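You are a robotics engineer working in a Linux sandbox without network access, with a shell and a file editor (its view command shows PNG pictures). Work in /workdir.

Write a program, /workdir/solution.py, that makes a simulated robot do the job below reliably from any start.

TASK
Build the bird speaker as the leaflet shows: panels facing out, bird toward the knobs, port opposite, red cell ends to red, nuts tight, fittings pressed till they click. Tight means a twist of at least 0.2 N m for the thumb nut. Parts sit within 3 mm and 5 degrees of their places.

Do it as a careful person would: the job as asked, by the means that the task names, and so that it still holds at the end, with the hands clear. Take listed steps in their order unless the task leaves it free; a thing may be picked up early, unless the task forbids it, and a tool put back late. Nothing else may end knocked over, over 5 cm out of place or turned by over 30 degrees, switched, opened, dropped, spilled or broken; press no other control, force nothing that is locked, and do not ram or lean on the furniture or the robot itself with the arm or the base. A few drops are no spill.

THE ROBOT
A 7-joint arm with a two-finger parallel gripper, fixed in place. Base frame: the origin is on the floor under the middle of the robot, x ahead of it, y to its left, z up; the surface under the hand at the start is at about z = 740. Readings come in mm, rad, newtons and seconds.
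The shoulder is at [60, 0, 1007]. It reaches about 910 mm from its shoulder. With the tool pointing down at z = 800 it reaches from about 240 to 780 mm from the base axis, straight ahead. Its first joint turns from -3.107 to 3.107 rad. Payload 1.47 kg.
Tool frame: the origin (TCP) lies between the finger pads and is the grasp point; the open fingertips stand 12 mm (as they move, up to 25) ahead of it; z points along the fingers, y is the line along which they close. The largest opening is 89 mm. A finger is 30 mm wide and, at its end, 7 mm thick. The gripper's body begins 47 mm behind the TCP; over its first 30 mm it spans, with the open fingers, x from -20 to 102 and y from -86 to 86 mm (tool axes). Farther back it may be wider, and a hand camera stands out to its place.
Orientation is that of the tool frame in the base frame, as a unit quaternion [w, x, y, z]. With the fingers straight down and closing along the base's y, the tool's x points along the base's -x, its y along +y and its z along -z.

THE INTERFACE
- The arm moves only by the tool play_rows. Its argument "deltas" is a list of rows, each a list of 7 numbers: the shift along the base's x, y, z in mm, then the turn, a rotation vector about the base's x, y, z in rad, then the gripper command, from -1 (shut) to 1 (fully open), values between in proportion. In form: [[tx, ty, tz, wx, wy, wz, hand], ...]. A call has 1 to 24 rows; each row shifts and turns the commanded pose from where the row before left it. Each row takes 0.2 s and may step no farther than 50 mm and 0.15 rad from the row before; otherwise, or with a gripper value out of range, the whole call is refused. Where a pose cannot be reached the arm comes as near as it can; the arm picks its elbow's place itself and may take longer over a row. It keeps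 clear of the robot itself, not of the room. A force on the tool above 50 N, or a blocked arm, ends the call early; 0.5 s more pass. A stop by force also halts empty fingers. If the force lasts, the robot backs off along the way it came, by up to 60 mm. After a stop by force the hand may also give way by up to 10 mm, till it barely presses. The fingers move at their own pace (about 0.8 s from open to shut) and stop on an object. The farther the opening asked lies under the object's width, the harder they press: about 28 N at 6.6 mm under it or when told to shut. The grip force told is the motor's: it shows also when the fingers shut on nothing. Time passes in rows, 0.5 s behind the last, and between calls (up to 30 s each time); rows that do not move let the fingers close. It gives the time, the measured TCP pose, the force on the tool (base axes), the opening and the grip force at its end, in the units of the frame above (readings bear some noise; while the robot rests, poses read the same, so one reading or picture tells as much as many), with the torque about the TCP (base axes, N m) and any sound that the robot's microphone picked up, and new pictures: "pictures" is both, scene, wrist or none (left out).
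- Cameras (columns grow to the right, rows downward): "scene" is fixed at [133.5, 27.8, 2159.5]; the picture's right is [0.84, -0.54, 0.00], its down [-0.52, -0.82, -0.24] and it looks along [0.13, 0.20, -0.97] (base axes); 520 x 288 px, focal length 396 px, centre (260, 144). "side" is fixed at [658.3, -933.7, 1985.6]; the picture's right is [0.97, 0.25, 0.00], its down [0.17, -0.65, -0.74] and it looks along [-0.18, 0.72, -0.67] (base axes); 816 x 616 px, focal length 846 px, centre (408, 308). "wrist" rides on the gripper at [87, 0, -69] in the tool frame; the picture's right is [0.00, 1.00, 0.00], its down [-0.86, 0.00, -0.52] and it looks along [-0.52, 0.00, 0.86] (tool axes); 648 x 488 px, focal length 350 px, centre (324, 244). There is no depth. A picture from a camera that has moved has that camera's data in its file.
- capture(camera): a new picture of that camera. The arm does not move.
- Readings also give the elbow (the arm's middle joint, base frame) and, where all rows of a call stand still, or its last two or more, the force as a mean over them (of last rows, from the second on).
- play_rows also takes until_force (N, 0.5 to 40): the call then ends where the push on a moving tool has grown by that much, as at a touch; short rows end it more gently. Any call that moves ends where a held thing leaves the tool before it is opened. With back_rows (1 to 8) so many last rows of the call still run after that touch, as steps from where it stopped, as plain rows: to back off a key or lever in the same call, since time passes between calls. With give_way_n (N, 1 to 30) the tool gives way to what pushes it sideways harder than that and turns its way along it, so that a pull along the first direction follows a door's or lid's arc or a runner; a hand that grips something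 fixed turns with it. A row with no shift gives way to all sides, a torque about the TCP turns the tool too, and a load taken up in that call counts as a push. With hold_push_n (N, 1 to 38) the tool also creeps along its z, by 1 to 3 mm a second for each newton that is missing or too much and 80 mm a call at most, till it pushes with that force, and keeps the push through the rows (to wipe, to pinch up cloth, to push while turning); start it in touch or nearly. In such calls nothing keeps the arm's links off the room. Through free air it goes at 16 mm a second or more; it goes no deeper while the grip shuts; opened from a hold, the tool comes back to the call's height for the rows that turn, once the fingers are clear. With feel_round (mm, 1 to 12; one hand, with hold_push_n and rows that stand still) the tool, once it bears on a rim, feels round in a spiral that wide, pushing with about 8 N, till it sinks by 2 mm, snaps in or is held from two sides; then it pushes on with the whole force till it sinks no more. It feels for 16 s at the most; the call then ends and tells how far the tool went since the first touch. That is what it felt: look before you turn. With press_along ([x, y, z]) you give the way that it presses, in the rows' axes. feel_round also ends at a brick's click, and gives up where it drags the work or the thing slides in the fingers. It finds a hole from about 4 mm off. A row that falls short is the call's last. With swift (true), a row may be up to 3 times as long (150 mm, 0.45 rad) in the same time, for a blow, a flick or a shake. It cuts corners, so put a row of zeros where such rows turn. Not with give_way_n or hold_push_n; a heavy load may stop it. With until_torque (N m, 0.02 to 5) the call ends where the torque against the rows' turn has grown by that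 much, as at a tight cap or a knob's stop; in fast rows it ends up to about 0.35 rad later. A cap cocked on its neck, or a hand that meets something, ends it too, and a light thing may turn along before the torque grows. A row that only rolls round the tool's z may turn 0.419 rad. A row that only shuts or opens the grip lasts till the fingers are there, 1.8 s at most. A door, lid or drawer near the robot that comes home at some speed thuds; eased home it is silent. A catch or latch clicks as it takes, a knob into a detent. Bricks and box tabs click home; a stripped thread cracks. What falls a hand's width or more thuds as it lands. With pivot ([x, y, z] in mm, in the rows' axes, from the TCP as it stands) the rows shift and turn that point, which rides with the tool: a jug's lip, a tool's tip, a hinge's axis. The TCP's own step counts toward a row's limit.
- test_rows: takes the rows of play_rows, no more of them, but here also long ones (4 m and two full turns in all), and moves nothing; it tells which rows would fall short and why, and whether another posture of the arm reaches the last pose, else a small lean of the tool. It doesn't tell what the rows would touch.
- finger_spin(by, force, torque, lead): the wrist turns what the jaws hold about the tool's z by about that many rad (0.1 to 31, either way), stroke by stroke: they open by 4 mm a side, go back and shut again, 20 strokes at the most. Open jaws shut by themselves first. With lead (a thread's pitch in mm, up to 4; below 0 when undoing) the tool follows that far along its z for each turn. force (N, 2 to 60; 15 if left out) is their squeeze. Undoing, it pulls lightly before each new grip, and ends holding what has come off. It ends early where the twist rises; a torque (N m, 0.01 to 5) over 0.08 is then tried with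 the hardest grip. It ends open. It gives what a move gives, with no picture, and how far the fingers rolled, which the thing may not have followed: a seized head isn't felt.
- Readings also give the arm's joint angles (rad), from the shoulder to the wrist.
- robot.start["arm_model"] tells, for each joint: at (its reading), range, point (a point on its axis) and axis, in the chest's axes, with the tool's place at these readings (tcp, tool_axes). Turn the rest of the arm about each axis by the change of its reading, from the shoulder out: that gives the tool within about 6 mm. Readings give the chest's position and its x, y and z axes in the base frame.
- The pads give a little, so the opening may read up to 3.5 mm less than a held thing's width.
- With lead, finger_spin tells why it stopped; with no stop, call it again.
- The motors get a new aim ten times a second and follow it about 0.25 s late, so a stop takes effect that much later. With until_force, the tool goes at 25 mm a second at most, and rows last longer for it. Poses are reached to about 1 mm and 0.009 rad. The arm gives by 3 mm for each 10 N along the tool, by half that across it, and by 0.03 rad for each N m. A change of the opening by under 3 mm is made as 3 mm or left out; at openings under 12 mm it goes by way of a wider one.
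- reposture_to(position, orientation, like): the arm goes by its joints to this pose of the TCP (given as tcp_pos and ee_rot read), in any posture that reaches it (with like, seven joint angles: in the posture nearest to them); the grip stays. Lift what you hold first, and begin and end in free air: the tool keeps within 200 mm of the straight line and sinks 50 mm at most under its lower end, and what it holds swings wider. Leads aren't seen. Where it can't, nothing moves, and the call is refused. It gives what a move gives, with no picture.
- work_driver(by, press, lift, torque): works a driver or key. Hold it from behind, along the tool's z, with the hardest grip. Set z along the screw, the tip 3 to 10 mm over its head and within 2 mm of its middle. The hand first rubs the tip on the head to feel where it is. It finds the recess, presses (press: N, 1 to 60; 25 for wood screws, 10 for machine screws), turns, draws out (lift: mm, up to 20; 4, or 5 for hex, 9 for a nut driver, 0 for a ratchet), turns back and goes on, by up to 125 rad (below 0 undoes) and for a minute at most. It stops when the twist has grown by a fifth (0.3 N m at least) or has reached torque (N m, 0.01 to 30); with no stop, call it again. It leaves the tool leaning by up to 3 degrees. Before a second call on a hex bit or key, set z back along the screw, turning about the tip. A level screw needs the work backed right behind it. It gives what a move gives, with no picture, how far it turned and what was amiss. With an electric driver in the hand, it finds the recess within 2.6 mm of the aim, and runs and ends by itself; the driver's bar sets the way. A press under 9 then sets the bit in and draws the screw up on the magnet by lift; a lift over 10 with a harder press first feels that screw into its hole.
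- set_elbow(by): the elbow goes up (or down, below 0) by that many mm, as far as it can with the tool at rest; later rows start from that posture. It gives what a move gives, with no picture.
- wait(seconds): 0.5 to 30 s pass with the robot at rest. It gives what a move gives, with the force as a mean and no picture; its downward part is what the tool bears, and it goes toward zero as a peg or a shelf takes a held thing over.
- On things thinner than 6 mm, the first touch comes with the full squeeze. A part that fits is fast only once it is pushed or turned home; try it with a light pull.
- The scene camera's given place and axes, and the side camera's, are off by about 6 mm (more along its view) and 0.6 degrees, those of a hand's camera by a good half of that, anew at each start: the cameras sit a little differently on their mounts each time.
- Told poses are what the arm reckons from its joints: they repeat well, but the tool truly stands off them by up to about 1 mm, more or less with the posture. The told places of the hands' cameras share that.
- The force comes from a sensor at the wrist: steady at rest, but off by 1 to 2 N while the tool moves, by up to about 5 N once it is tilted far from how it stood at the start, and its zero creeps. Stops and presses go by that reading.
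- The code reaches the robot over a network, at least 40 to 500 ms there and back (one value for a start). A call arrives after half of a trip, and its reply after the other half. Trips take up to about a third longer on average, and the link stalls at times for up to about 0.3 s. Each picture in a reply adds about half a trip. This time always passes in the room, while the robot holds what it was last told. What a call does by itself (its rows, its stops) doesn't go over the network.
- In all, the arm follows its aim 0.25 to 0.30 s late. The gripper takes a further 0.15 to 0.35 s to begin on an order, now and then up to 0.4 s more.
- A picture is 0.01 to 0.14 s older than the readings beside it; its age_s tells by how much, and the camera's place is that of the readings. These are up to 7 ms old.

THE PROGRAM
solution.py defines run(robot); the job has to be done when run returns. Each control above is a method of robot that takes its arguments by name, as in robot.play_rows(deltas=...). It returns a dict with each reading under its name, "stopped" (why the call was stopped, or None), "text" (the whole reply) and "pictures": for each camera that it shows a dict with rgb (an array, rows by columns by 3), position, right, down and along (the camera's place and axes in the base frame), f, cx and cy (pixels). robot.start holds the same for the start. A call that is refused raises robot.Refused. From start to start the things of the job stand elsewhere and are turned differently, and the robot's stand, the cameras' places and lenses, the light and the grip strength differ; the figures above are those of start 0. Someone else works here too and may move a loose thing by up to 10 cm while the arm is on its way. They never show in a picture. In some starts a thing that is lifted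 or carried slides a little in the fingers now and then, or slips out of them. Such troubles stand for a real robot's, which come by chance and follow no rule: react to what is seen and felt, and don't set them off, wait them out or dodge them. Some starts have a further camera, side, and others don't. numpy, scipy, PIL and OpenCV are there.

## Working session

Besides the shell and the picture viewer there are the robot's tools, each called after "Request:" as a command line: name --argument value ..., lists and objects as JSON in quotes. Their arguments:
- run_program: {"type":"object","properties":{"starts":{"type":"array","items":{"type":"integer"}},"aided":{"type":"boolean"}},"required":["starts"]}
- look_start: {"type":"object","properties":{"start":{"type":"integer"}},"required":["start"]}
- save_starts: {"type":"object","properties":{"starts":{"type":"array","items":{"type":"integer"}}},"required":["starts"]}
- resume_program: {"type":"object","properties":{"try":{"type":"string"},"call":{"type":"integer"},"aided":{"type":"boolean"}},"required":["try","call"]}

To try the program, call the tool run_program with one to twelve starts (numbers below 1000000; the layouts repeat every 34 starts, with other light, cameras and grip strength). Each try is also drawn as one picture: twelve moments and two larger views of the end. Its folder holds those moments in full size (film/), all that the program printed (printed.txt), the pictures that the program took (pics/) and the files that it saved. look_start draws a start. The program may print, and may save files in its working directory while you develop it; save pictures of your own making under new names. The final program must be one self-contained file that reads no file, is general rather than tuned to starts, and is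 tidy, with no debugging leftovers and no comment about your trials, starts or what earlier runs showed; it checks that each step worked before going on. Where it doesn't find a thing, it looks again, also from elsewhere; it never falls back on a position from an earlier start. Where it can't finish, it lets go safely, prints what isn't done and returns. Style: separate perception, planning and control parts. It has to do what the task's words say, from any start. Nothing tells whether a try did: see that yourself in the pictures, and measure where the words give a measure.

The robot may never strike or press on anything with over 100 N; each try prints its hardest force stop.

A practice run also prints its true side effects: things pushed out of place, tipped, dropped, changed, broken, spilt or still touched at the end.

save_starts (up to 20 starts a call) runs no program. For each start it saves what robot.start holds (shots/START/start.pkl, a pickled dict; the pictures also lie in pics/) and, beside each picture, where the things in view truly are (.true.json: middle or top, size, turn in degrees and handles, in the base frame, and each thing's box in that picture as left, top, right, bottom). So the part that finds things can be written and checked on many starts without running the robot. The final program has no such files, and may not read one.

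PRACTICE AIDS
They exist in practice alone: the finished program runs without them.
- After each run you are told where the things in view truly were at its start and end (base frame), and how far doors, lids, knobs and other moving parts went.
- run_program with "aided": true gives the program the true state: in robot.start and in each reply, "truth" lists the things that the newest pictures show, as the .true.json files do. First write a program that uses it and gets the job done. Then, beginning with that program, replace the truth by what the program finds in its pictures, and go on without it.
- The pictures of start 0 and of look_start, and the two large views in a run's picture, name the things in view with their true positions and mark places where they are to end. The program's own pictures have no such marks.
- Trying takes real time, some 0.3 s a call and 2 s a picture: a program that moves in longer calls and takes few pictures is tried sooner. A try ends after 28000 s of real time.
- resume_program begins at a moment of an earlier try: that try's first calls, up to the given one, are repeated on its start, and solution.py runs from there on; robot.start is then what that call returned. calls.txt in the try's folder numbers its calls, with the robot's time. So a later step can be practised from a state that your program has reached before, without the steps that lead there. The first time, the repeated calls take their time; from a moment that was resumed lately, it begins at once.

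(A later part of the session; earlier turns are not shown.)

```bash
cd /workdir; cat src/g_arm.py src/h_look.py
```

```text
# =============================================================================
# Control: the arm and the gripper
# =============================================================================


class Setback(Exception):
    """Something did not go as planned; the step can be tried again, after a new look at the place."""

    def __init__(self, reason, place=None):
        super().__init__(reason)
        self.place = place


class Arm:
    """Moves the tool between poses, and keeps its newest readings."""

    def __init__(self, robot):
        self.robot = robot
        self.mount = np.eye(4)
        self.offsets = []
        self.hand = 1.0
        self.clicks = 0
        self.tare = np.zeros(3)
        self._read(robot.start)
        self.aim = self.tool

    def _read(self, reply):
        self.reply = reply
        self.opening = reply["width"]
        self.force = np.array(reply["force"]) - self.tare
        self.roll = reply["joint angles"][6]
        self.clicks += "snap" in reply["text"] or "click" in reply["text"]
        picture = (reply.get("pictures") or {}).get("wrist")
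        if picture:
            self.view = View(picture, self.opening, self.mount)
            self.tool = self.view.tool
            self.offsets.append(self.tool[:3, 3] - reply["tcp_pos"])
        else:
            turn = Rotation.from_quat(np.roll(reply["ee_rot"], -1)).as_rotvec()
            self.tool = pose(reply["tcp_pos"] + np.median(self.offsets, axis=0), turn)

    def play(self, poses, **options):
        """Runs through the poses, one to a row. Tells whether it came to their end."""
        poses = list(poses)
        while poses:
            part, poses = poses[:24], poses[24:]
            rows = [[*(b - a)[:3, 3].tolist(), *turn_of(b @ inverse(a)).tolist(), self.hand]
                    for a, b in zip([self.aim] + part, part)]
            self._read(self.robot.play_rows(deltas=rows, **{
                key: value for key, value in options.items() if key != "pictures" or not poses}))
            self.aim = part[-1]
            if self.reply["stopped"] or distance(self.aim, self.tool) > 2.5 + norm(self.force) * 0.35:
                self.aim = self.tool
            if self.reply["stopped"]:
                return False
        return True

    def _rows_through(self, waypoints, stride):
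        poses, start, roll = [], self.aim, self.roll
        for waypoint in waypoints:
            poses += glide(start, waypoint, roll, stride)
            start, roll = waypoint, wrist_of(waypoint)[1]
        return poses

    def move(self, waypoints, stride=40.0, look=False):
        """Goes through free air."""
        poses = self._rows_through(waypoints, stride)
        poses.append(poses[-1] if poses else self.aim)
        if not self.play(poses, **({"pictures": "wrist"} if look else {})):
            raise Setback("the arm was stopped: " + self.reply["stopped"])
        miss = twist_of(inverse(self.aim) @ self.tool)
        self.aim = self.aim @ pose(0.5 * miss[:3], 0.3 * miss[3:])

    def look(self):
        self.move([], look=True)
        return self.view

    def feel(self, waypoints, force, stride=5.0, **options):
        """Goes slowly till something pushes back with the force. Tells whether the way was free."""
        return self.play(self._rows_through(waypoints, stride), until_force=float(force), **options)

    def settle(self, goal, point=(0, 0, 0), within=0.3):
        """Brings a point that rides with the tool to its goal; the joints take their aims in steps."""
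        for attempt in range(8):
            self.move([goal], stride=20)
            miss = carry(goal, point) - carry(self.tool, point)
            if norm(miss[:2]) < within + 0.06 * attempt and abs(miss[2]) < 1:
                break
        if norm(miss) > 2.5:
            raise Setback("the arm does not get to its place")
        self.tare = self.tare + self.force
        self.force = np.zeros(3)

    def press(self, force, depth):
        """Pushes straight down, harder and harder, till something clicks or the force or the depth is reached."""
        start, clicks = self.tool, self.clicks
        outward = np.r_[unit(start[:2, 3] - SHOULDER[:2]), 0]
        for _ in range(24):
            goal = force if self.clicks == clicks else 7.0
            if self.force[2] > goal - 1.5 or self.tool[2, 3] < start[2, 3] - depth:
                break
            sideways = (0.6 * (start - self.tool)[:3, 3] + 0.1 * self.force) * (1, 1, 0)
            deeper = np.clip(0.3 * (goal - self.force[2]), 0.5, 1.8)
            if not self.play([shifted(self.aim, sideways - deeper * (Z + 0.3 * outward))] * 2):
                break
            trace("push", twist_of(self.tool)[:3] - twist_of(start)[:3], self.force, self.clicks)

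    def relax(self):
        """Takes the load off the tool, so that it does not spring when it lets go."""
        for _ in range(5):
            if norm(self.force) < 4:
                break
            outward = np.r_[unit(self.tool[:2, 3] - SHOULDER[:2]), 0]
            back = 0.25 * (self.force[2] - 2) * (Z + 0.3 * outward) + 0.12 * self.force * (1, 1, 0)
            self.play([shifted(self.aim, back)] * 2)

    def feel_round(self, radius):
        self.play([self.aim] * 4, hold_push_n=8.0, press_along=[0, 0, -1], feel_round=float(radius))
        self.aim = shifted(self.tool, -self.force * (0.15, 0.15, 0.3))

    def rub(self, radius, turn, point):
        """Slides in a small spiral, out and in again, under a light push."""
        phase = np.arange(1, 25) / 24
        sizes, angles = np.sin(np.pi * phase), 6 * np.pi * phase
        centre = carry(self.aim, point)
        rows = [flat(*(centre + radius * size * np.array([np.cos(angle), np.sin(angle), 0])), turn * size * np.sin(0.7 * angle))
                @ shifted(self.aim, -centre) for size, angle in zip(sizes, angles)]
        self.play(rows, hold_push_n=4.0, press_along=[0, 0, -1])
        self.aim = shifted(self.tool, -self.force * (0.15, 0.15, 0.3))

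    def set_hand(self, opening):
        """The fingers go to this opening during the next move."""
        self.hand = float(np.clip(2 * opening / FULL_OPENING - 1, -1, 1))

    def open_to(self, opening):
        self.set_hand(opening)
        self.play([self.aim] * 2)

    def straighten_elbow(self):
        """Takes the posture with the elbow upright, from which the wrist turns equally far both ways."""
        turn = np.roll(Rotation.from_matrix(self.tool[:3, :3]).as_quat(), 1)
        like = [float(bearing(self.tool)), -0.3, 0, 2.1, 0, 1.35, float(wrist_of(self.tool)[1])]
        try:
            self._read(self.robot.reposture_to(position=list(self.reply["tcp_pos"]), orientation=turn.tolist(), like=like))
        except self.robot.Refused:
            return
        self.aim = self.tool

    def spin(self, angle, **options):
        """Turns what is between the fingers. Tells how far they rolled, and whether the twist stopped them."""
        self._read(self.robot.finger_spin(by=float(angle), **options))
        self.aim = self.tool
        self.set_hand(self.opening)
        rolled = re.search(r"fingers rolled: (-?[\d.]+)", self.reply["text"])
        return abs(float(rolled[1])) if rolled else 0.0, "twist" in (self.reply["stopped"] or "")


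# =============================================================================
# Control: looking about
# =============================================================================


@dataclass
class Hold:
    part: Thing
    grip: Grip
    held: np.ndarray    # the part's pose in the tool's frame
    tries: int = 0      # how often it has been aimed at its seat


class Lookout:
    """Carries the hand over the bench, and takes the pictures from which the scene is known."""

    def __init__(self, robot):
        self.arm = Arm(robot)
        self.scene = Scene()
        self.hold = None
        self.stock_in_doubt = False

    @property
    def load(self):
        return [(self.hold.part.shape, self.hold.held)] if self.hold else []

    def way_up(self, tool):
        return climb(tool, self.scene.bench + HEADROOM - lowest(tool, self.load))

    def travel(self, goal, look=False):
        """Goes up into free air, across, and down to the goal."""
        arm = self.arm
        if norm((goal - arm.aim)[:2, 3]) < 10 and angle_between(goal, arm.aim) < 0.1:
            arm.move([goal], look=look)
        else:
            arm.move([*self.way_up(arm.aim), *self.way_up(goal)[::-1], goal], look=look)

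    def look_at(self, target, eye, heading=None):
        tool = viewpoint(self.scene, target, eye, self.arm.tool, self.load, heading)
        if tool is None:
            raise Setback("no view of the place can be had")
        self.travel(tool, look=True)
        self.arm.view.carried = self.load
        return self.arm.view

    def overlook(self, direction, radius, height):
        spoke = np.array([np.cos(direction), np.sin(direction), 0])
        foot = SHOULDER * (1, 1, 0) + self.scene.bench * Z
        return self.look_at(foot + radius * spoke, foot + (radius - 70) * spoke + height * Z, heading=direction)

    def look_round(self, place, height, twist=0.0):
        """Views from three sides of a place at this height over the bench."""
        target = np.r_[place[:2], self.scene.bench + height]
        toward = np.arctan2(*(SHOULDER - target)[1::-1]) + twist
        eyes = [target + (130 * np.cos(toward + turn), 130 * np.sin(toward + turn), 300) for turn in (-1.9, 0, 1.9)]
        return [self.look_at(target, eye) for eye in eyes]

    def sweep(self):
        """Views of the bench to both sides of the plinth."""
        frame = self.scene.plinth.frame
        radius = norm(frame[:2, 3] - SHOULDER[:2]) + 70
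        return [self.overlook(bearing(frame) + side, radius, 400) for side in (-0.4, 0.4)]

    def find_plinth(self):
        """Looks from high up, in one direction after the other. Gives the view that shows the plinth."""
        scene = self.scene
        first = bearing(scene.plinth.frame if scene.plinth else self.arm.tool)
        for turn in (0, 0.4, -0.4, 0.9, -0.9, 1.5, -1.5):
            view = self.overlook(first + turn, 570, 520)
            middle = SHOULDER + 570 * np.array([np.cos(first + turn), np.sin(first + turn), 0])
            shape = scene.plinth.shape if scene.plinth else PLINTH.shape
            for certainty, frame in find([view], replace(PLINTH, shape=shape), scene.rest(PLINTH), middle, 400):
                note("plinth found", certainty, frame[:3, 3])
                if certainty > 0.15:
                    scene.plinth = scene.plinth or Thing(PLINTH, frame)
                    scene.plinth.frame = frame
                    return view
        raise Setback("the plinth is not to be seen")

    def calibrate(self, wide):
        scene, views = self.scene, [wide]
        centre, middle = scene.plinth.frame[:3, 3], bearing(scene.plinth.frame)
        for turn, height, pitch in ((2.2, 200, 0), (0.8, 270, 0.35), (-0.8, 210, -0.2), (-2.2, 270, 0.2)):
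            tool = flat(*centre[:2], scene.bench + height, middle + turn) @ DOWNWARD
            self.travel(tool @ pose((0, 0, height - 40), pitch * Y) @ pose((0, 0, 40 - height)), look=True)
            views.append(self.arm.view)
        support = scene.calibrate(views)
        note("calibration", support, twist_of(self.arm.mount), scene.bench)
        if support < 0.4:
            self.arm.mount[:] = np.eye(4)
            raise Setback("the views of the plinth disagree")
        scene.read_holders(views[1:])

    def survey(self):
        arm, scene = self.arm, self.scene
        arm.move(climb(arm.aim, scene.bench + 350 - arm.aim[2, 3]))
        arm.move([flat(340, 290, scene.bench + 360, 0.8) @ DOWNWARD])
        arm.straighten_elbow()
        views = [self.find_plinth()]
        self.calibrate(views[0])
        views += self.sweep()
        centre = scene.plinth.frame[:3, 3]
        for _, frame in find(views, LEAFLET, scene.rest(LEAFLET), centre, 400):
            scene.leaflet = Thing(LEAFLET, frame)
        for kinds, height in ((FITTINGS, 20), (CASE, 60)):
            scene.locate(views, [kind for kind in kinds if kind is not CARD], centre, 520)
            if not scene.all_of(*kinds):
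                raise Setback("a tray is not to be seen")
            places = np.array([thing.frame[:2, 3] for thing in scene.all_of(*kinds)])
            middle = np.mean(np.percentile(places, (15, 85), axis=0), axis=0)
            scene.loose = [thing for thing in scene.loose if thing.kind not in kinds]
            close = self.look_round(middle, height)
            scene.locate(close, kinds, middle, 280)
            if scene.all_of(kinds[0]):
                scene.locate_tray(close, scene.all_of(*kinds))
        self.take_stock()
        show("survey", views, scene.obstacles(), False)

    def inspect(self, place, twist=0.0):
        self.scene.locate(self.look_round(place, 35, twist), PARTS, place, 160)

    def take_stock(self):
        """Looks for the parts that are not accounted for: over the whole bench, then closely where they may be."""
        scene, self.stock_in_doubt = self.scene, False
        for twist in (0.5, -0.5):
            lacking = [kind for kind in PARTS if scene.missing(kind) > 0]
            note("lacking", [kind.name for kind in lacking])
            if not lacking:
                return
            frame = scene.plinth.frame
            views = [self.overlook(bearing(frame) + side + 0.2 * twist, radius, 380)
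                     for side, radius in ((-0.7, 560), (-0.3, 720), (0, 450), (0.3, 720), (0.7, 560))]
            for kind in lacking:
                hints = find(views, kind, scene.rest(kind), frame[:3, 3], 600, scene.missing(kind) + 1, scene.obstacles())
                for certainty, hint in hints:
                    note("hint", kind.name, certainty, hint[:3, 3])
                    if scene.missing(kind) > 0:
                        self.inspect(hint[:3, 3], twist)

    def find_slot(self, slot):
        view = self.look_at(slot.frame[:3, 3], carry(slot.frame, (0, -40, 260)))
        if not self.scene.follow(slot, [view], lost=True):
            self.scene.slots.remove(slot)
            raise Setback("the emptied slot is not to be seen")

    def name_panels(self):
        """Reads each panel's relief, from the side that faces the robot first."""
        for panel in self.scene.all_of(PANEL):
            if panel.face:
                continue
            readings = []
            for frame in sorted(twins(SLOT, panel.frame), key=lambda frame: frame[:2, 1] @ (SHOULDER - frame[:3, 3])[:2]):
                view = self.look_at(carry(frame, (0, 0, 55)), carry(frame, (0, -170, 260)))
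                panel.frame = frame
                if not self.scene.refit(panel, [view]):
                    raise Setback("a panel is not where it was seen", frame[:3, 3])
                readings.append((*read_panel(view, panel.frame), panel.frame))
                if readings[-1][0] > PLAIN_BACK:
                    break
            _, panel.face, panel.frame = max(readings, key=lambda reading: reading[0])
```

```bash
cd /workdir; cat src/i_job.py
```

```text
# =============================================================================
# Control: the job
# =============================================================================

NUT_TWIST = 0.3     # N m; tight is 0.2
FIRM_PUSH = 43.0    # N
SEATED = 3.5        # mm; a part that seems higher over its seat is not down
TRIES = 6


@dataclass
class Target:
    host: Thing         # the plinth, or None for a place in the base frame
    seat: np.ndarray
    mouth: float
    catch: float = 0.0

    @property
    def frame(self):
        return self.host.frame @ self.seat if self.host else self.seat


class Builder(Lookout):
    """Takes the parts one by one and puts them in their places."""

    def __init__(self, robot):
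        super().__init__(robot)
        self.spoilt = []    # grips that met an obstacle in this step
        self.fast_at = 0    # the count of clicks and tight stops when the part was taken

    @property
    def fast(self):
        return self.arm.clicks > self.fast_at

    def spot(self, part, grip):
        """Looks at a part from just above it. Tells whether it lies as was thought."""
        arm, before = self.arm, part.frame
        tool = part.frame @ grip.tool
        arm.set_hand(grip.coming)
        self.travel(climb(tool, part.top + 25 - lowest(tool, []))[-1], look=True)
        if not self.scene.refit(part, [arm.view]):
            raise Setback(f"the {part.kind.name} is not where it was seen", before[:3, 3])
        return distance(part.frame, before) < 6 and angle_between(part.frame, before) < 0.15

    def grasp(self, part, grip):
        arm = self.arm
        tool = part.frame @ grip.tool
        arm.settle(shifted(tool, (part.top + 3 - lowest(tool, [])) * Z), within=0.8)
        if arm.feel([tool], 6, stride=3):
            arm.settle(tool, within=0.7)
        elif arm.tool[2, 3] > tool[2, 3] + 2.5:
            self.spoilt.append(grip)
            raise Setback(f"something is in the way of the {part.kind.name}", part.frame[:3, 3])
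        arm.open_to(0)
        error = twist_of(inverse(tool) @ arm.tool)
        note("grip", arm.opening, arm.reply["grip_force"], arm.force, error)
        if abs(arm.opening - grip.width) > 1.3:
            arm.open_to(grip.coming)
            raise Setback(f"the fingers missed the {part.kind.name}", part.frame[:3, 3])
        return pose((-error[0], 0, -error[2]), (0, -error[4], 0)) @ inverse(grip.tool)

    def fetch(self, part, goals, grips):
        """Takes a part so that it can be brought to one of the goals; gives that goal."""
        arm, scene = self.arm, self.scene
        for _ in range(3):
            plan = plan_transfer(part.kind, part.frame, goals, scene.obstacles(without=part), scene.bench, grips)
            if plan is None:
                raise Setback(f"no grip takes the {part.kind.name} to its place", part.frame[:3, 3])
            note("plan", plan.cost, plan.grip.cost)
            if self.spot(part, plan.grip):
                break
        self.hold = Hold(part, plan.grip, self.grasp(part, plan.grip))
        part.frame = arm.tool @ self.hold.held
        scene.loose.remove(part)
        if part.kind is PANEL:
            scene.slots.append(Thing(SLOT, flat(*part.frame[:3, 3], yaw_of(part.frame))))
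        arm.feel([shifted(arm.aim, 15 * Z)], 25)
        self.fast_at = arm.clicks
        self.check_hold()
        return plan.goal

    def holds(self):
        return self.arm.opening > self.hold.grip.width - 1.2

    def check_hold(self):
        if not self.holds():
            raise Setback(f"the {self.hold.part.kind.name} has left the fingers")

    def sight(self, target):
        """Measures in the newest picture where the part lies in the hand, and where its host is."""
        arm, hold = self.arm, self.hold
        self.check_hold()
        fit = fit_held(arm.view, hold.part.kind, hold.held, hold.grip)
        note("held", fit.support, twist_of(fit.frame @ hold.grip.tool))
        load = [(hold.part.shape, arm.tool @ fit.frame)]
        found = not target.host or self.scene.follow(target.host, [arm.view], load)
        show("sight", [arm.view], [*load, *([(target.host.shape, target.host.frame)] if target.host else [])], False)
        if fit.support < 0.35:
            raise Setback(f"the {hold.part.kind.name} lies oddly in the hand")
        hold.held = fit.frame
        if not found:
            raise Setback("the plinth is not where it was seen")
        slide = hold.held @ hold.grip.tool
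        if norm(slide[:3, 3]) > 3 or norm(turn_of(slide)) > 0.05:
            if plan_goal(self.scene, hold.part.kind, hold.grip, hold.held, [target.frame]) is None:
                raise Setback(f"the {hold.part.kind.name} has slid too far in the fingers")

    def over(self, target, height):
        """The tool's pose with the part at that height above its seat."""
        return shifted(target.frame, height * Z) @ inverse(self.hold.held)

    def height_over(self, target):
        return (self.arm.tool @ self.hold.held)[2, 3] - target.frame[2, 3]

    def aim_at(self, target):
        tool = self.over(target, target.mouth + 4)
        self.travel([tool, *self.way_up(tool)][-1], look=True)
        self.sight(target)
        self.travel(self.over(target, target.mouth + 4), look=True)
        self.sight(target)
        self.arm.settle(self.over(target, target.mouth + 1.5), self.hold.held[:3, 3])
        state(self, "aimed", target)

    def sink(self, target):
        """Goes down till the part bears on something; slowly at first and at last."""
        arm, height = self.arm, self.height_over(target)
        levels = [level for count, level in enumerate(np.arange(height - 1.5, -3.1, -1.5)) if count < 4 or level < 12 or count % 3 == 0]
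        arm.play([shifted(arm.aim, (level - height) * Z) for level in levels], until_force=5.0)
        state(self, "down", target)
        self.check_hold()
        return self.height_over(target)

    def insert(self, target):
        """Lowers the part into what guides it, and feels about where it catches on an edge."""
        arm, kind = self.arm, self.hold.part.kind
        for attempt in range(6):
            height = self.sink(target)
            if kind is NUT:
                arm.press(5, height)
                state(self, "press", target)
                height = self.height_over(target)
            if height < max(target.catch, 1.5):
                return
            if height > target.mouth - 3 and attempt == 1:
                arm.feel_round(2.5)
            else:
                arm.rub(1.0 + 0.3 * attempt, 0.015 + 0.005 * attempt, self.hold.held[:3, 3])
            state(self, "round", target)
            arm.relax()
        raise Setback(f"the {kind.name} does not go in")

    def press_home(self, target):
        """Presses the part onto its seat, till it clicks or the fingers begin to slide on it."""
        self.arm.press(30 if target.catch else 8, self.height_over(target) + 1.8)
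        state(self, "press", target)
        self.arm.relax()

    def thumb_home(self, kind, frame):
        """Presses a fitting home with the fingertips, harder than a grip bears."""
        arm = self.arm
        press = plan_press(self.scene, kind, frame)
        if press is None:
            raise Setback(f"the fingertips cannot get at the {kind.name}")
        tool = frame @ press.tool
        arm.open_to(0)
        self.travel(shifted(tool, 12 * Z))
        arm.settle(shifted(tool, 4 * Z), within=0.6)
        arm.feel([shifted(tool, -2 * Z)], 5, stride=1.5)
        note("thumb touch", press.cost, twist_of(inverse(tool) @ arm.tool), arm.force)
        arm.press(FIRM_PUSH, 8)
        note("thumb press", twist_of(inverse(tool) @ arm.tool), arm.force, arm.clicks)
        arm.relax()
        arm.move(climb(arm.aim, 40), stride=15)

    def screw_on(self, frame, left):
        """Spins a nut down what is left of its thread, till it does not yield to the full twist."""
        arm = self.arm
        for _ in range(8):
            rolled, stopped = arm.spin(31, force=15, torque=NUT_TWIST, lead=THREAD_PITCH)
            note("spin", rolled, stopped, carry(inverse(frame), arm.tool[:3, 3]), arm.opening, arm.reply["stopped"])
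            if stopped and rolled < 0.3:
                arm.clicks += 1
                return
            left = max(left - rolled * THREAD_PITCH / (2 * np.pi), 0)
            centre = carry(frame, NUT.grips[0].tool[:3, 3] + left * Z)
            arm.settle(flat(*centre, yaw_of(arm.tool)) @ DOWNWARD, within=0.5)

    def tighten(self, frame, height):
        """Goes back to a nut that is on its rod, and screws it down."""
        arm = self.arm
        plan = plan_transfer(NUT, frame, [frame], self.scene.obstacles(), self.scene.bench, NUT.grips)
        if plan is None:
            raise Setback("the fingers cannot get at the nut")
        tool = shifted(frame, max(height, 0) * Z) @ plan.grip.tool
        arm.set_hand(plan.grip.coming)
        self.travel(shifted(tool, 15 * Z))
        if arm.feel([tool], 6, stride=3):
            self.screw_on(frame, height)
        arm.move(climb(arm.aim, 45), stride=15)

    def let_go(self):
        arm, hold = self.arm, self.hold
        arm.relax()
        arm.open_to(max(hold.grip.going, arm.opening))
        self.hold = None
        arm.move(climb(arm.aim, 45), stride=15, look=True)
        return hold.part

    def set_down(self, frame, mouth):
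        """Puts the part down as a loose one."""
        target = Target(None, frame, mouth)
        self.aim_at(target)
        self.insert(target)
        self.press_home(target)
        part = self.let_go()
        part.frame = frame
        self.scene.loose.append(part)
        self.scene.slots = [slot for slot in self.scene.slots if distance(slot.frame, frame) > 30]

    def put_back(self):
        """Puts the part down where it was taken; a panel goes into the nearest slot that will do."""
        hold, scene = self.hold, self.scene
        if hold.part.kind is not PANEL:
            return self.set_down(hold.part.frame, TRAY_PEGS)
        for slot in sorted(scene.slots, key=lambda slot: norm(slot.frame[:2, 3] - SHOULDER[:2])):
            if plan_goal(scene, PANEL, hold.grip, hold.held, twins(SLOT, slot.frame)) is not None:
                self.find_slot(slot)
                goal = plan_goal(scene, PANEL, hold.grip, hold.held, twins(SLOT, slot.frame))
                if goal is not None:
                    return self.set_down(goal, SLOT_DEPTH)
        raise Setback("no slot takes the panel")

    def draw_plinth_closer(self):
        """Slides the plinth toward the robot, by the card's socket, where a nut would be out of reach."""
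        arm, scene, plinth = self.arm, self.scene, self.scene.plinth
        goal = plan_plinth_place(scene)
        if goal is None:
            return
        grip = min(PLINTH.grips, key=lambda grip: grip.cost + strain(plinth.frame @ grip.tool) + strain(goal @ grip.tool))
        arm.set_hand(grip.coming)
        self.travel(self.way_up(plinth.frame @ grip.tool)[-1], look=True)
        if not scene.follow(plinth, [arm.view]):
            raise Setback("the plinth is not where it was seen")
        self.grasp(plinth, grip)
        arm.feel([goal @ grip.tool], 20, stride=4)
        plinth.frame = flat(*(arm.tool @ inverse(grip.tool))[:2, 3], scene.bench, yaw_of(arm.tool @ inverse(grip.tool)))
        arm.open_to(grip.coming)
        arm.move(self.way_up(arm.aim), stride=15, look=True)
        if not scene.follow(plinth, [arm.view]):
            raise Setback("the plinth is not where it was put")

    def choose(self, step, goals):
        """The part for a step and the grips to take it by. A far panel is first parked in an emptied slot."""
        scene, kind = self.scene, step.kind
        if self.stock_in_doubt or scene.missing(kind) > 0:
            self.take_stock()
        if kind is PANEL:
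            self.name_panels()
        parts = [part for part in scene.all_of(kind) if part.face == step.face]
        if not parts:
            raise Setback(f"the {step.name} is not to be seen")
        grips = [grip for grip in kind.grips if not any(grip is spoilt for spoilt in self.spoilt)] or kind.grips
        if kind is PANEL:
            part = plan_pick(scene, parts, goals, straight(grips))
            if part:
                return part, straight(grips)
            parking = plan_parking(scene, parts, goals)
            if parking:
                self.park(*parking)
                return parking[0], straight(grips)
        return plan_pick(scene, parts, goals, grips) or parts[0], grips

    def park(self, panel, slot, seats):
        self.find_slot(slot)
        self.set_down(self.fetch(panel, [slot.frame @ seat for seat in seats], PANEL.grips), SLOT_DEPTH)

    def bring(self, step):
        """Takes a part to its seat, makes it fast as far as the grip allows, and lets go."""
        arm, scene, hold = self.arm, self.scene, self.hold
        goals = twins(step.kind, scene.plinth.frame @ step.seat)
        goal = plan_goal(scene, step.kind, hold.grip, hold.held, goals) if hold and hold.tries != 2 else None
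        if goal is None:
            if hold:
                hold.tries += 1
                self.put_back()
            part, grips = self.choose(step, goals)
            goal = self.fetch(part, goals, grips)
        self.hold.tries += 1
        target = Target(scene.plinth, inverse(scene.plinth.frame) @ goal, step.mouth, step.catch)
        self.aim_at(target)
        self.insert(target)
        if step.kind is NUT:
            arm.relax()
            self.screw_on(target.frame, THREAD)
        elif not self.fast:
            self.press_home(target)
        self.let_go()

    def find_on_seat(self, step, views=None):
        """The pose of the step's part if it lies on its seat or just over it, else None."""
        scene = self.scene
        place = scene.plinth.frame @ step.seat
        views = views or self.look_round(place[:3, 3], height=min(place[2, 3] - scene.bench, 60))
        if not scene.follow(scene.plinth, views, [(step.kind.shape, place)]):
            return None
        return scene.fit_on_seat(views, step)

    def fit(self, step):
        """One try at a step. An earlier try may have left the part in the hand, or on its seat."""
        scene, kind = self.scene, step.kind
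        frame = self.find_on_seat(step) if not self.hold and scene.missing(kind) > 0 else None
        limit = step.catch + SEATED
        if frame is None:
            self.bring(step)
            frame = self.find_on_seat(step, [self.arm.view])
            if frame is None or frame[2, 3] > scene.bench + step.seat[2, 3] + limit:
                frame = self.find_on_seat(step)
        place = scene.plinth.frame @ step.seat
        if frame is None:
            raise Setback(f"the {step.name} is not in its place", place[:3, 3])
        height = frame[2, 3] - place[2, 3]
        if height > limit:
            scene.loose.append(Thing(kind, frame, step.face))
            raise Setback(f"the {step.name} has not gone down to its seat")
        if step.catch and not self.fast:
            self.tighten(place, height) if kind is NUT else self.thumb_home(kind, place)
            if not self.fast:
                raise Setback(f"the {step.name} is not fast")
            if self.find_on_seat(step, [self.arm.look()]) is None and self.find_on_seat(step) is None:
                raise Setback(f"the {step.name} has left its place", place[:3, 3])

    def recover(self, setback):
        """Gets the hand into free air, and brings what is known of the bench up to date."""
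        arm, scene, place = self.arm, self.scene, setback.place
        arm.relax()
        if self.hold and not self.holds():
            place, self.hold = arm.tool[:3, 3], None
        arm.move(self.way_up(arm.aim), stride=10)
        if not scene.plinth or not scene.loose:
            return
        if not self.hold:
            arm.set_hand(FULL_OPENING)
        if place is None:
            views = self.look_round(carry(scene.plinth.frame, (0, -20, 0)), 60)
            if not scene.follow(scene.plinth, views):
                self.find_plinth()
        elif not self.hold:
            self.inspect(place)
            self.stock_in_doubt = True

    def persist(self, action, *details):
        """Tries an action till it works. Tells whether it did."""
        self.spoilt, self.fast_at, setback = [], self.arm.clicks, None
        for _ in range(TRIES):
            try:
                if setback:
                    self.recover(setback)
                action(*details)
                return True
            except Setback as error:
                setback = error
                note("SETBACK", error, error.place)
                print(f"Setback: {error}.")
        return False

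    def run(self):
        scene = self.scene
        if scene.plinth or (self.persist(self.survey) and self.persist(self.draw_plinth_closer)):
            while scene.to_do:
                step = scene.to_do[0]
                checkpoint(self, step)
                if not self.persist(self.fit, step):
                    break
                scene.build(step)
        self.arm.move(self.way_up(self.arm.aim))


def run(robot):
    Builder(robot).run()
```

```bash
cd /workdir; cat src/c_fit.py src/d_search.py; cat dev/wrap.py
```

```text
# =============================================================================
# Perception: fitting shapes to pictures
# =============================================================================


def camera_pose(picture):
    told = np.eye(4)
    told[:3] = np.column_stack([picture[key] for key in ("right", "down", "along", "position")])
    return pose(told[:3, 3], turn_of(told))


class View:
    """One picture of the hand's camera. The mount is the correction to the camera's told pose."""

    def __init__(self, picture, opening, mount):
        self.smooth = cv2.GaussianBlur(picture["rgb"].astype(np.float32), (0, 0), 0.7)
        self.size = np.array(self.smooth.shape[1::-1])
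        self.focal = picture["f"]
        self.centre = np.array([picture["cx"], picture["cy"]]) - 0.5
        self.told = camera_pose(picture)
        self.tool = self.told @ inverse(CAMERA)
        self.opening = opening
        self.mount = mount
        self.carried = []       # shapes that ride with the tool and hide the bench, with their poses in it
        self.likenesses = {}

    @property
    def camera(self):
        return self.told @ self.mount

    @property
    def eye(self):
        return self.camera[:3, 3]

    def project(self, points):
        local = carry(inverse(self.camera), points)
        return self.centre + self.focal * local[..., :2] / np.maximum(local[..., 2:], 1.0)

    def sample(self, image, pixels):
        pixels = pixels.astype(np.float32)
        return cv2.remap(image, pixels[..., 0], pixels[..., 1], cv2.INTER_LINEAR, borderMode=cv2.BORDER_REPLICATE)

    def lookup(self, image, points):
        pixels = np.clip(self.project(points) + 0.5, 0, self.size - 1).astype(int)
        return image[pixels[..., 1], pixels[..., 0]]

    def covered(self, shape, frame):
        """The pixels that a thing takes up."""
        mask = np.zeros(self.size[::-1], np.uint8)
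        for piece in shape.pieces:
            pixels = np.clip(self.project(carry(frame, piece)), -5000, 5000)
            cv2.fillConvexPoly(mask, cv2.convexHull(np.round(pixels).astype(np.int32)), 1)
        return cv2.dilate(mask, np.ones((3, 3), np.uint8)) > 0

    def clear(self):
        """The pixels that show neither the fingers, nor what they carry, nor the picture's border."""
        clear = np.pad(np.ones(self.size[::-1] - 10, bool), 5)
        for shape, held in [(finger_shape(round(self.opening)), np.eye(4)), *self.carried]:
            clear &= ~self.covered(shape, self.tool @ held)
        return clear

    def sees(self, points, others=()):
        """Which points lie in the picture, hidden neither by the fingers nor by the other things."""
        seen = self.lookup(self.clear, points)
        for shape, frame in others:
            back = inverse(frame)
            seen[seen] = ~shape.hides(carry(back, self.eye), carry(back, points[seen]), 0.8)
        return seen

    def tones(self):
        """Each pixel's colour against the bench's wood, which takes out exposure and colour cast."""
        logs = np.log(self.smooth + 8)
        tones = np.dstack([logs[..., 0], logs[..., 0] - logs[..., 1], logs[..., 1] - logs[..., 2]])
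        lit = tones[::4, ::4][tones[::4, ::4, 0] > 4.6]
        wood = np.array([5.2, 0.23, 0.31])
        for width in (0.1, 0.07, 0.05, 0.04):
            alike = lit[norm(lit[:, 1:] - wood[1:]) < width]
            if len(alike) > 200:
                wood = np.median(alike, axis=0)
        return tones - wood.astype(np.float32)

    def grain(self):
        """Each pixel's edge strength, 0 to 1, as a vector at twice the angle of the edge's normal."""
        scale = 8 * np.sqrt(self.smooth.mean(axis=2, keepdims=True) + 20)
        right, down = (cv2.Sobel(self.smooth, cv2.CV_32F, *order) / scale for order in ((1, 0), (0, 1)))
        doubled = np.dstack([(right ** 2 - down ** 2).sum(axis=2), (2 * right * down).sum(axis=2)])
        return cv2.GaussianBlur(doubled / (norm(doubled)[..., None] + 0.2), (0, 0), 1.0)

    def likeness(self, colour):
        """How well each pixel has the colour, 0 to 1."""
        if colour not in self.likenesses:
            misses = [np.maximum(np.abs(self.tones - spans.mean(axis=1)) - np.ptp(spans, axis=1) / 2, 0)
                      for spans in np.float32(COLOURS[colour])]
            self.likenesses[colour] = np.max([np.exp(-np.square(miss) @ np.float32([70, 800, 500])) for miss in misses], axis=0)
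        return self.likenesses[colour]


def visible_edges(view, shape, frame, others):
    """The shape's edge points and directions that the view shows, in the shape's own frame."""
    eye = carry(inverse(frame), view.eye)
    points, tangents = shape.edges_from(eye)
    rays = unit(points - eye)
    keep = ~shape.hides(eye, points, -0.15) & (norm(np.cross(rays, tangents)) > 0.25)
    keep[keep] = ~shape.hides(eye, points[keep] - 50 * rays[keep], 1.0)     # edges that merge with nearer ones
    keep[keep] = view.sees(carry(frame, points[keep]), others)
    return points[keep], tangents[keep]


def edge_normals(view, frame, points, tangents):
    pixels = view.project(carry(frame, points))
    along = unit(view.project(carry(frame, points + 0.1 * tangents)) - pixels)
    return pixels, along, along[:, ::-1] * (1, -1)


def match_edges(view, frame, points, tangents, reach):
    """Looks across each edge for a step in colour. Gives its offset in pixels and its strength, 0 to 1."""
    pixels, along, across = edge_normals(view, frame, points, tangents)
    span = np.ceil(2.2 * reach) + 1.5
    offsets = np.arange(-span, span + 0.1, 0.5)
    lines = pixels[:, None] + offsets[None, :, None] * across[:, None]
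    colour = sum(view.sample(view.smooth, lines + k * along[:, None]) for k in (-1.5, 0, 1.5)) / 3
    step = norm(colour[:, 2:] - colour[:, :-2]) / np.sqrt(colour[:, 1:-1].mean(axis=2) + 20)
    left, middle, right = step[:, :-2], step[:, 1:-1], step[:, 2:]
    strength = np.where((middle > left) & (middle >= right), middle ** 2 / (middle ** 2 + 0.6 ** 2), 0)
    offset = offsets[2:-2] + 0.25 * (right - left) / np.maximum(2 * middle - left - right, 1e-6)
    offset = np.where(strength > 0, offset, 0)
    best = np.argmax(strength * np.sqrt(middle) * np.exp(-0.5 * (offset / reach) ** 2), axis=1)
    rows = np.arange(len(points))
    return offset[rows, best], strength[rows, best], across


def edge_equations(view, frame, points, tangents, reach):
    """For each edge point: how far off it is in the picture, how surely so, and how that
    changes with a twist of the frame (six numbers) and of the camera (six more)."""
    offsets, strengths, across = match_edges(view, frame, points, tangents, reach)
    to_camera = inverse(view.camera) @ frame
    local = carry(to_camera, points)
    slope = np.c_[across, -(across * local[:, :2]).sum(axis=1) / local[:, 2]] * (view.focal / local[:, 2:])
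    in_frame = slope @ to_camera[:3, :3]
    return np.c_[offsets, strengths, in_frame, np.cross(points, in_frame), -slope, -np.cross(local, slope)]


def robust_step(equations, spread, moved, reach):
    """The twist that best meets the equations, with little regard for stray edges."""
    offsets, strengths, rows = equations[:, 0], equations[:, 1], equations[:, 2:2 + len(spread)]
    prior, change = 1 / np.square(spread), np.zeros(len(spread))
    for _ in range(3):
        weights = 0.5 * strengths / (1 + ((offsets - rows @ change) / (0.8 * reach)) ** 2) ** 2
        change = np.linalg.solve(rows.T @ (rows * weights[:, None]) + np.diag(prior),
                                 rows.T @ (weights * offsets) - prior * moved)
    return change


def narrowing(reach):
    return np.r_[np.geomspace(max(reach, 0.8), 0.8, 8), 0.8, 0.8]


@dataclass
class Fit:
    frame: np.ndarray
    support: float      # the share of the visible edges that the pictures confirm


def fit_shape(views, shape, guess, spread, others=(), reach=3.0, pivot=np.eye(4)):
    """Moves the shape till its edges lie on those in the views.

    spread tells how far the guess may be off, as a twist about the pivot, a frame on the shape."""
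    frame, back = guess @ pivot, inverse(pivot)
    for turn, scale in enumerate(narrowing(reach)):
        if turn % 4 == 0:
            edges = [(view, *visible_edges(view, shape, frame @ back, others)) for view in views]
            edges = [(view, carry(back, points), tangents @ back[:3, :3].T) for view, points, tangents in edges if len(points)]
        if not edges:
            return Fit(guess, 0.0)
        equations = np.vstack([edge_equations(view, frame, points, tangents, scale) for view, points, tangents in edges])
        change = robust_step(equations, spread, twist_of(inverse(guess @ pivot) @ frame), scale)
        frame = frame @ pose(change[:3], change[3:])
    return Fit(frame @ back, np.sum(equations[:, 1] * np.exp(-0.5 * (equations[:, 0] / 0.9) ** 2)) / (len(equations) + 5))


def fit_mount(views, shape, guess, reach):
    """Corrects the camera's mount, which the views share, by the fingertips and by a level thing in view."""
    frame, mount = guess, views[0].mount
    for scale in narrowing(reach):
        equations = []
        for view in views:
            points, tangents = visible_edges(view, shape, frame, ())
            if len(points):
                equations.append(edge_equations(view, frame, points, tangents, scale))
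            fingers = edge_equations(view, view.tool, *fingertip_edges(view.opening), 2 * scale)
            equations.append(fingers * np.r_[0.5, 8, [0] * 6, [0.5] * 6])
        change = robust_step(np.vstack(equations), np.array([8, 8, 3, 1e-4, 1e-4, 0.05, 4, 4, 4, 0.015, 0.015, 0.015]),
                             np.r_[twist_of(inverse(guess) @ frame), twist_of(mount)], scale)
        frame = frame @ pose(change[:3], change[3:6])
        mount[:] = mount @ pose(change[6:9], change[9:])
    return frame


# =============================================================================
# Perception: finding things
# =============================================================================

PLAIN_BACK = 0.022  # a panel's back shows less relief than this


def halo(points, width):
    """Points that ring the given ones round, at their top and at their foot."""
    angle = spaced(24)
    spokes = np.c_[np.cos(angle), np.sin(angle)]
    hull = cv2.convexHull((points[:, None, :2] + width * spokes).reshape(-1, 2).astype(np.float32))[:, 0]
    hull = np.vstack([hull, hull[:1]])
    run = np.r_[0, np.cumsum(norm(np.diff(hull, axis=0)))]
    ring = np.column_stack([np.interp(angle / (2 * np.pi) * run[-1], run, line) for line in hull.T])
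    return np.vstack([np.c_[ring, np.full(len(ring), z)] for z in (points[:, 2].max(), points[:, 2].min())])


def colour_share(views, maps, points):
    """How well sets of points show a colour, over all the views that see them."""
    found, seen = 0.0, 0.1 * points.shape[-2]
    for view, likeness in zip(views, maps):
        values = view.lookup(np.dstack([likeness * view.clear, view.clear]), points).sum(axis=-2)
        found, seen = found + values[..., 0], seen + values[..., 1]
    return found / seen


def colour_guesses(views, kind, rest, near, radius):
    """Poses at which the kind, resting so, has its colours and its surroundings don't; the best first."""
    step = np.clip(kind.radius / 14, 3, 10)
    paint = [([view.likeness(colour) for view in views], carry(rest, points)) for colour, points in kind.paint]
    anchor = paint[0][1][0] * (1, 1, 0)
    ticks = np.arange(-radius, radius, step)
    grid = np.stack(np.meshgrid(ticks, ticks, [0.0]), -1).reshape(-1, 3)
    grid = grid[norm(grid) < radius] + (near[0], near[1], 0) + anchor
    grid = grid[colour_share(views, paint[0][0], (grid + paint[0][1][0] - anchor)[:, None]) > 0.3]
    upright = rest[2, 2] > 0.9 or rest[2, 2] < -0.9
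    repeats = kind.symmetry * kind.guises if upright else 1
    yaws = np.arange(0, 2 * np.pi / repeats, step / kind.radius) if repeats else [0.0]
    ring = halo(carry(rest, kind.shape.skin), 1.5 * step)
    guesses = []
    for yaw in yaws:
        turn = flat(0, 0, 0, yaw)
        origins = grid - carry(turn, anchor)
        origins = origins[colour_share(views, paint[0][0], origins[:, None] + carry(turn, paint[0][1][1::5])) > 0.4]
        inside = [colour_share(views, maps, origins[:, None] + carry(turn, points)) for maps, points in paint]
        outside = colour_share(views, paint[0][0], origins[:, None] + carry(turn, ring))
        scores = np.prod(inside, axis=0) ** (1 / len(paint)) - 0.8 * outside
        guesses.append(np.c_[scores, origins[:, :2], np.full(len(scores), yaw)])
    guesses = np.vstack(guesses)
    guesses = guesses[guesses[:, 0] > 0.2]
    while len(guesses):
        score, x, y, yaw = guesses[np.argmax(guesses[:, 0])]
        yield score, flat(x, y, 0, yaw) @ rest
        guesses = guesses[norm(guesses[:, 1:3] - (x, y)) > 0.7 * kind.radius]


def edge_share(views, shape, frame, others, shifts=np.zeros((1, 3)), expected=0):
    """How well the shape's edge points, or the expected number of them, meet edges in the views; for each of the shifts."""
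    met, count = np.zeros(len(shifts)), 0
    for view in views:
        points, tangents = visible_edges(view, shape, frame, others)
        stride, count = 1 + len(points) // 150, count + len(points)
        points, tangents = points[::stride], tangents[::stride]
        right, down = edge_normals(view, frame, points, tangents)[2].T
        grain = view.lookup(view.grain, shifts[:, None] + carry(frame, points))
        met += stride * (grain[..., 0] @ (right ** 2 - down ** 2) + grain[..., 1] @ (2 * right * down))
    return met / (max(count, expected) + 5)


def edge_guesses(views, shape, frames, others, radius=12.0, step=2.0):
    """Poses near those of a series at which the shape's edges show; the best first."""
    ticks = np.arange(-radius, radius + 0.1, step)
    shifts = np.stack(np.meshgrid(ticks, ticks, [0.0]), -1).reshape(-1, 3)
    shares = np.array([edge_share(views, shape, frame, others, shifts) for frame in frames])
    best = shares.max(axis=1)
    peaks = np.flatnonzero((best >= np.roll(best, 1)) & (best >= np.roll(best, -1)))
    return [shifted(frames[peak], shifts[np.argmax(shares[peak])]) for peak in peaks[np.argsort(-best[peaks])]]


def fit_resting(views, kind, guess, others, shift, turn):
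    """Fits a thing that rests as in the guess, but may be off by so much."""
    spread = [shift, shift, 0.3, kind.leans[0] + 1e-4, kind.leans[1] + 1e-4, turn if kind.symmetry else 1e-4]
    return fit_shape(views, kind.shape, guess, spread, others, reach=max(0.7 * shift, 3))


def guise_shares(views, kind, frame, others):
    """How well each of the look-alike turns of a thing agrees with the views."""
    return np.array([edge_share(views, kind.telltale, frame @ flat(0, 0, 0, yaw), others)[0] for yaw in spaced(kind.guises)])


def overlaps(shape, frame, others):
    return any(np.mean(other.gap_to(carry(inverse(place) @ frame, shape.skin)) < 0.5) > 0.15
               for other, place in around(frame, others, 300))


def find(views, kind, rest, near, radius, count=1, others=()):
    """Up to so many things of a kind within the radius, each with its certainty; the most certain first."""
    found = []
    for score, guess in itertools.islice(colour_guesses(views, kind, rest, near, radius), count + 3):
        if overlaps(kind.shape, guess, others):
            continue
        close = around(guess, others, 250)
        starts = edge_guesses(views, kind.shape, turns(guess, spaced(48)), close)[:2] if kind.guises > 1 else [guess]
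        fit = max((fit_resting(views, kind, start, close, 5 + kind.radius / 20, 0.1) for start in starts),
                  key=lambda fit: fit.support)
        if kind.guises > 1:
            yaw = spaced(kind.guises)[np.argmax(guise_shares(views, kind, fit.frame, close))]
            fit = fit_resting(views, kind, fit.frame @ flat(0, 0, 0, yaw), close, 1.0, 0.03)
        found.append((score * fit.support, fit.frame))
    chosen = []
    for certainty, frame in sorted(found, key=lambda entry: -entry[0]):
        if not overlaps(kind.shape, frame, [(kind.shape, place) for _, place in chosen]):
            chosen.append((certainty, frame))
    return chosen[:count]


def read_panel(view, frame):
    """How much relief the near side of a panel shows, and which one it is."""
    radius, angle = np.meshgrid(np.arange(4.0, 35, 2), spaced(96))
    disc = np.dstack([radius * np.cos(angle), np.full(radius.shape, -5.5), 47 + radius * np.sin(angle)])
    readings = []
    for x, z in itertools.product(range(-4, 5), range(-8, 9)):
        light = np.log(view.sample(view.smooth, view.project(carry(frame, disc + (x, 0, z)))).mean(axis=2) + 8)
        waves = np.square(np.abs(np.fft.rfft(light[:, 4:], axis=0)) / len(light)).mean(axis=1)
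        readings.append((np.sqrt(waves[3:].sum()), np.median(light[:, 11:]) - np.median(light[:, :7]),
                         (waves[8] + waves[16]) / waves[3:].sum()))
    relief, dark_middle, eightfold = np.transpose(readings)
    note("panel", relief.min(), dark_middle.max(), eightfold.max())
    return relief.min(), "port" if dark_middle.max() > 0.5 else "rosette" if eightfold.max() > 0.27 else "bird"


# ---- development harness ----
import pickle, base64, traceback
np.set_printoptions(suppress=True, linewidth=250, precision=2)
_log = open("log.txt", "w"); _n = [0]; _k = [0]
_KINDS = {k.name: k for k in (PLINTH, LEAFLET, TRAY, SLOT, CELL, CARD, POST, PANEL, BOARD, NUT, SPEAKER, GRILLE, KNOB)}
def _fmt(a):
    if isinstance(a, (float, np.floating)): return "%.2f" % a
    if isinstance(a, np.ndarray) and a.shape == (6,): return "[%.1f %.1f %.1f | %.0f %.0f %.0f]" % (*a[:3], *(1000 * a[3:]))
    return str(a).replace("\n", " ")
def note(*a): print(_n[0], *map(_fmt, a), file=_log, flush=True)
def show(name, views, items, crop=True):
    for view in views:
        s = 2
        im = cv2.resize(view.rgb, None, fx=s, fy=s, interpolation=cv2.INTER_CUBIC)
        for shape, frame in items:
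            P, T = visible_edges(view, shape, frame, [o for o in items if o[1] is not frame])
            for u, v in (view.project(carry(frame, P)) + .5) * s - .5: im[int(round(v)):int(round(v)) + 2, int(round(u)):int(round(u)) + 2] = (0, 255, 0)
        _k[0] += 1
        cv2.imwrite("o_%04d_%03d_%s.jpg" % (view.call, _k[0], name), im[..., ::-1], [1, 85])
_vi = View.__init__
def _vinit(self, picture, opening, mount): _vi(self, picture, opening, mount); self.rgb = picture["rgb"]; self.call = _n[0]
View.__init__ = _vinit
_tr = open("trace.txt", "w")
def trace(*a): print(_n[0], *map(_fmt, a), file=_tr, flush=True)
def state(b, name, target):
    arm = b.arm
    note(name, twist_of(inverse(target.frame) @ arm.tool @ b.hold.held), np.round(arm.force, 1), "c%d" % arm.clicks, "w%.1f" % arm.opening,
         *[line[:60].replace("stopped in row", "row") for line in arm.reply["text"].split("\n") if not re.match(r"(t:|tcp_pos|ee_rot|force|mean force|moment|width|grip_force|joint|elbow|chest|strokes)", line)])
def _state(b):
    th = lambda t: t and dict(kind=t.kind.name, frame=t.frame, face=t.face)
    s = b.scene
    return dict(call=_n[0], mount=b.arm.mount, offsets=b.arm.offsets, hand=b.arm.hand, aim=b.arm.aim, tare=b.arm.tare, bench=s.bench, plinth=th(s.plinth), leaflet=th(s.leaflet),
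                loose=[th(t) for t in s.loose], trays=[th(t) for t in s.trays], slots=[th(t) for t in s.slots], built=20 - len(s.to_do))
_states = []
def checkpoint(b, step):
    _states.append(pickle.loads(pickle.dumps(_state(b)))); pickle.dump(_states, open("states.pkl", "wb"))
    note("=====", 20 - len(b.scene.to_do), step.name, "t", b.arm.reply["t"])
    if 20 - len(b.scene.to_do) >= STOP: raise SystemExit
def _restore(b, st):
    th = lambda d: d and Thing(**dict(d, kind=_KINDS[d["kind"]]))
    s = b.scene; _n[0] = st["call"]
    b.arm.mount[:] = st["mount"]; b.arm.offsets = list(st["offsets"]); b.arm.hand = st["hand"]; b.arm.aim = st["aim"]; b.arm.tare = st.get("tare", np.zeros(3))
    s.bench = st["bench"]; s.plinth = th(st["plinth"]); s.leaflet = th(st["leaflet"])
    for k in ("loose", "trays", "slots"): setattr(s, k, [th(d) for d in st.get(k, [])])
    for step in s.to_do[:st["built"]]: s.build(step)
class _Robot:
    def __init__(self, robot): self._r = robot; self.start = robot.start; self.Refused = robot.Refused; self.calls = open("replies.txt", "w"); self.pics = {}
    def __getattr__(self, name):
        def call(**k):
            _n[0] += 1
            o = getattr(self._r, name)(**k)
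            p = (o.get("pictures") or {}).get("wrist")
            if p: self.pics[_n[0]] = o["width"]; pickle.dump(self.pics, open("widths.pkl", "wb"))
            rows = k.pop("deltas", None)
            print(_n[0], name, k, "" if rows is None else "%d rows %s hand %.2f" % (len(rows), np.sum(rows, 0)[:6], rows[-1][6]), "->", o["text"].replace("\n", " | ")[:900],
                  *([[(t["name"][:9], *t.get("centre", ()), t.get("yaw"), t.get("tilt")) for t in o["truth"]]] if o.get("truth") else []), file=self.calls, flush=True)
            return o
        return call
def run(robot):
    if STATE and not robot.start.get("pictures"): robot.start["pictures"] = robot.capture(camera="wrist")["pictures"]
    b = Builder(_Robot(robot))
    if STATE: _restore(b, pickle.loads(base64.b64decode(STATE)))
    try: b.run()
    except SystemExit: pass
    except Exception: note(traceback.format_exc()); print(traceback.format_exc()[-160:])
    print("built", 20 - len(b.scene.to_do))
```

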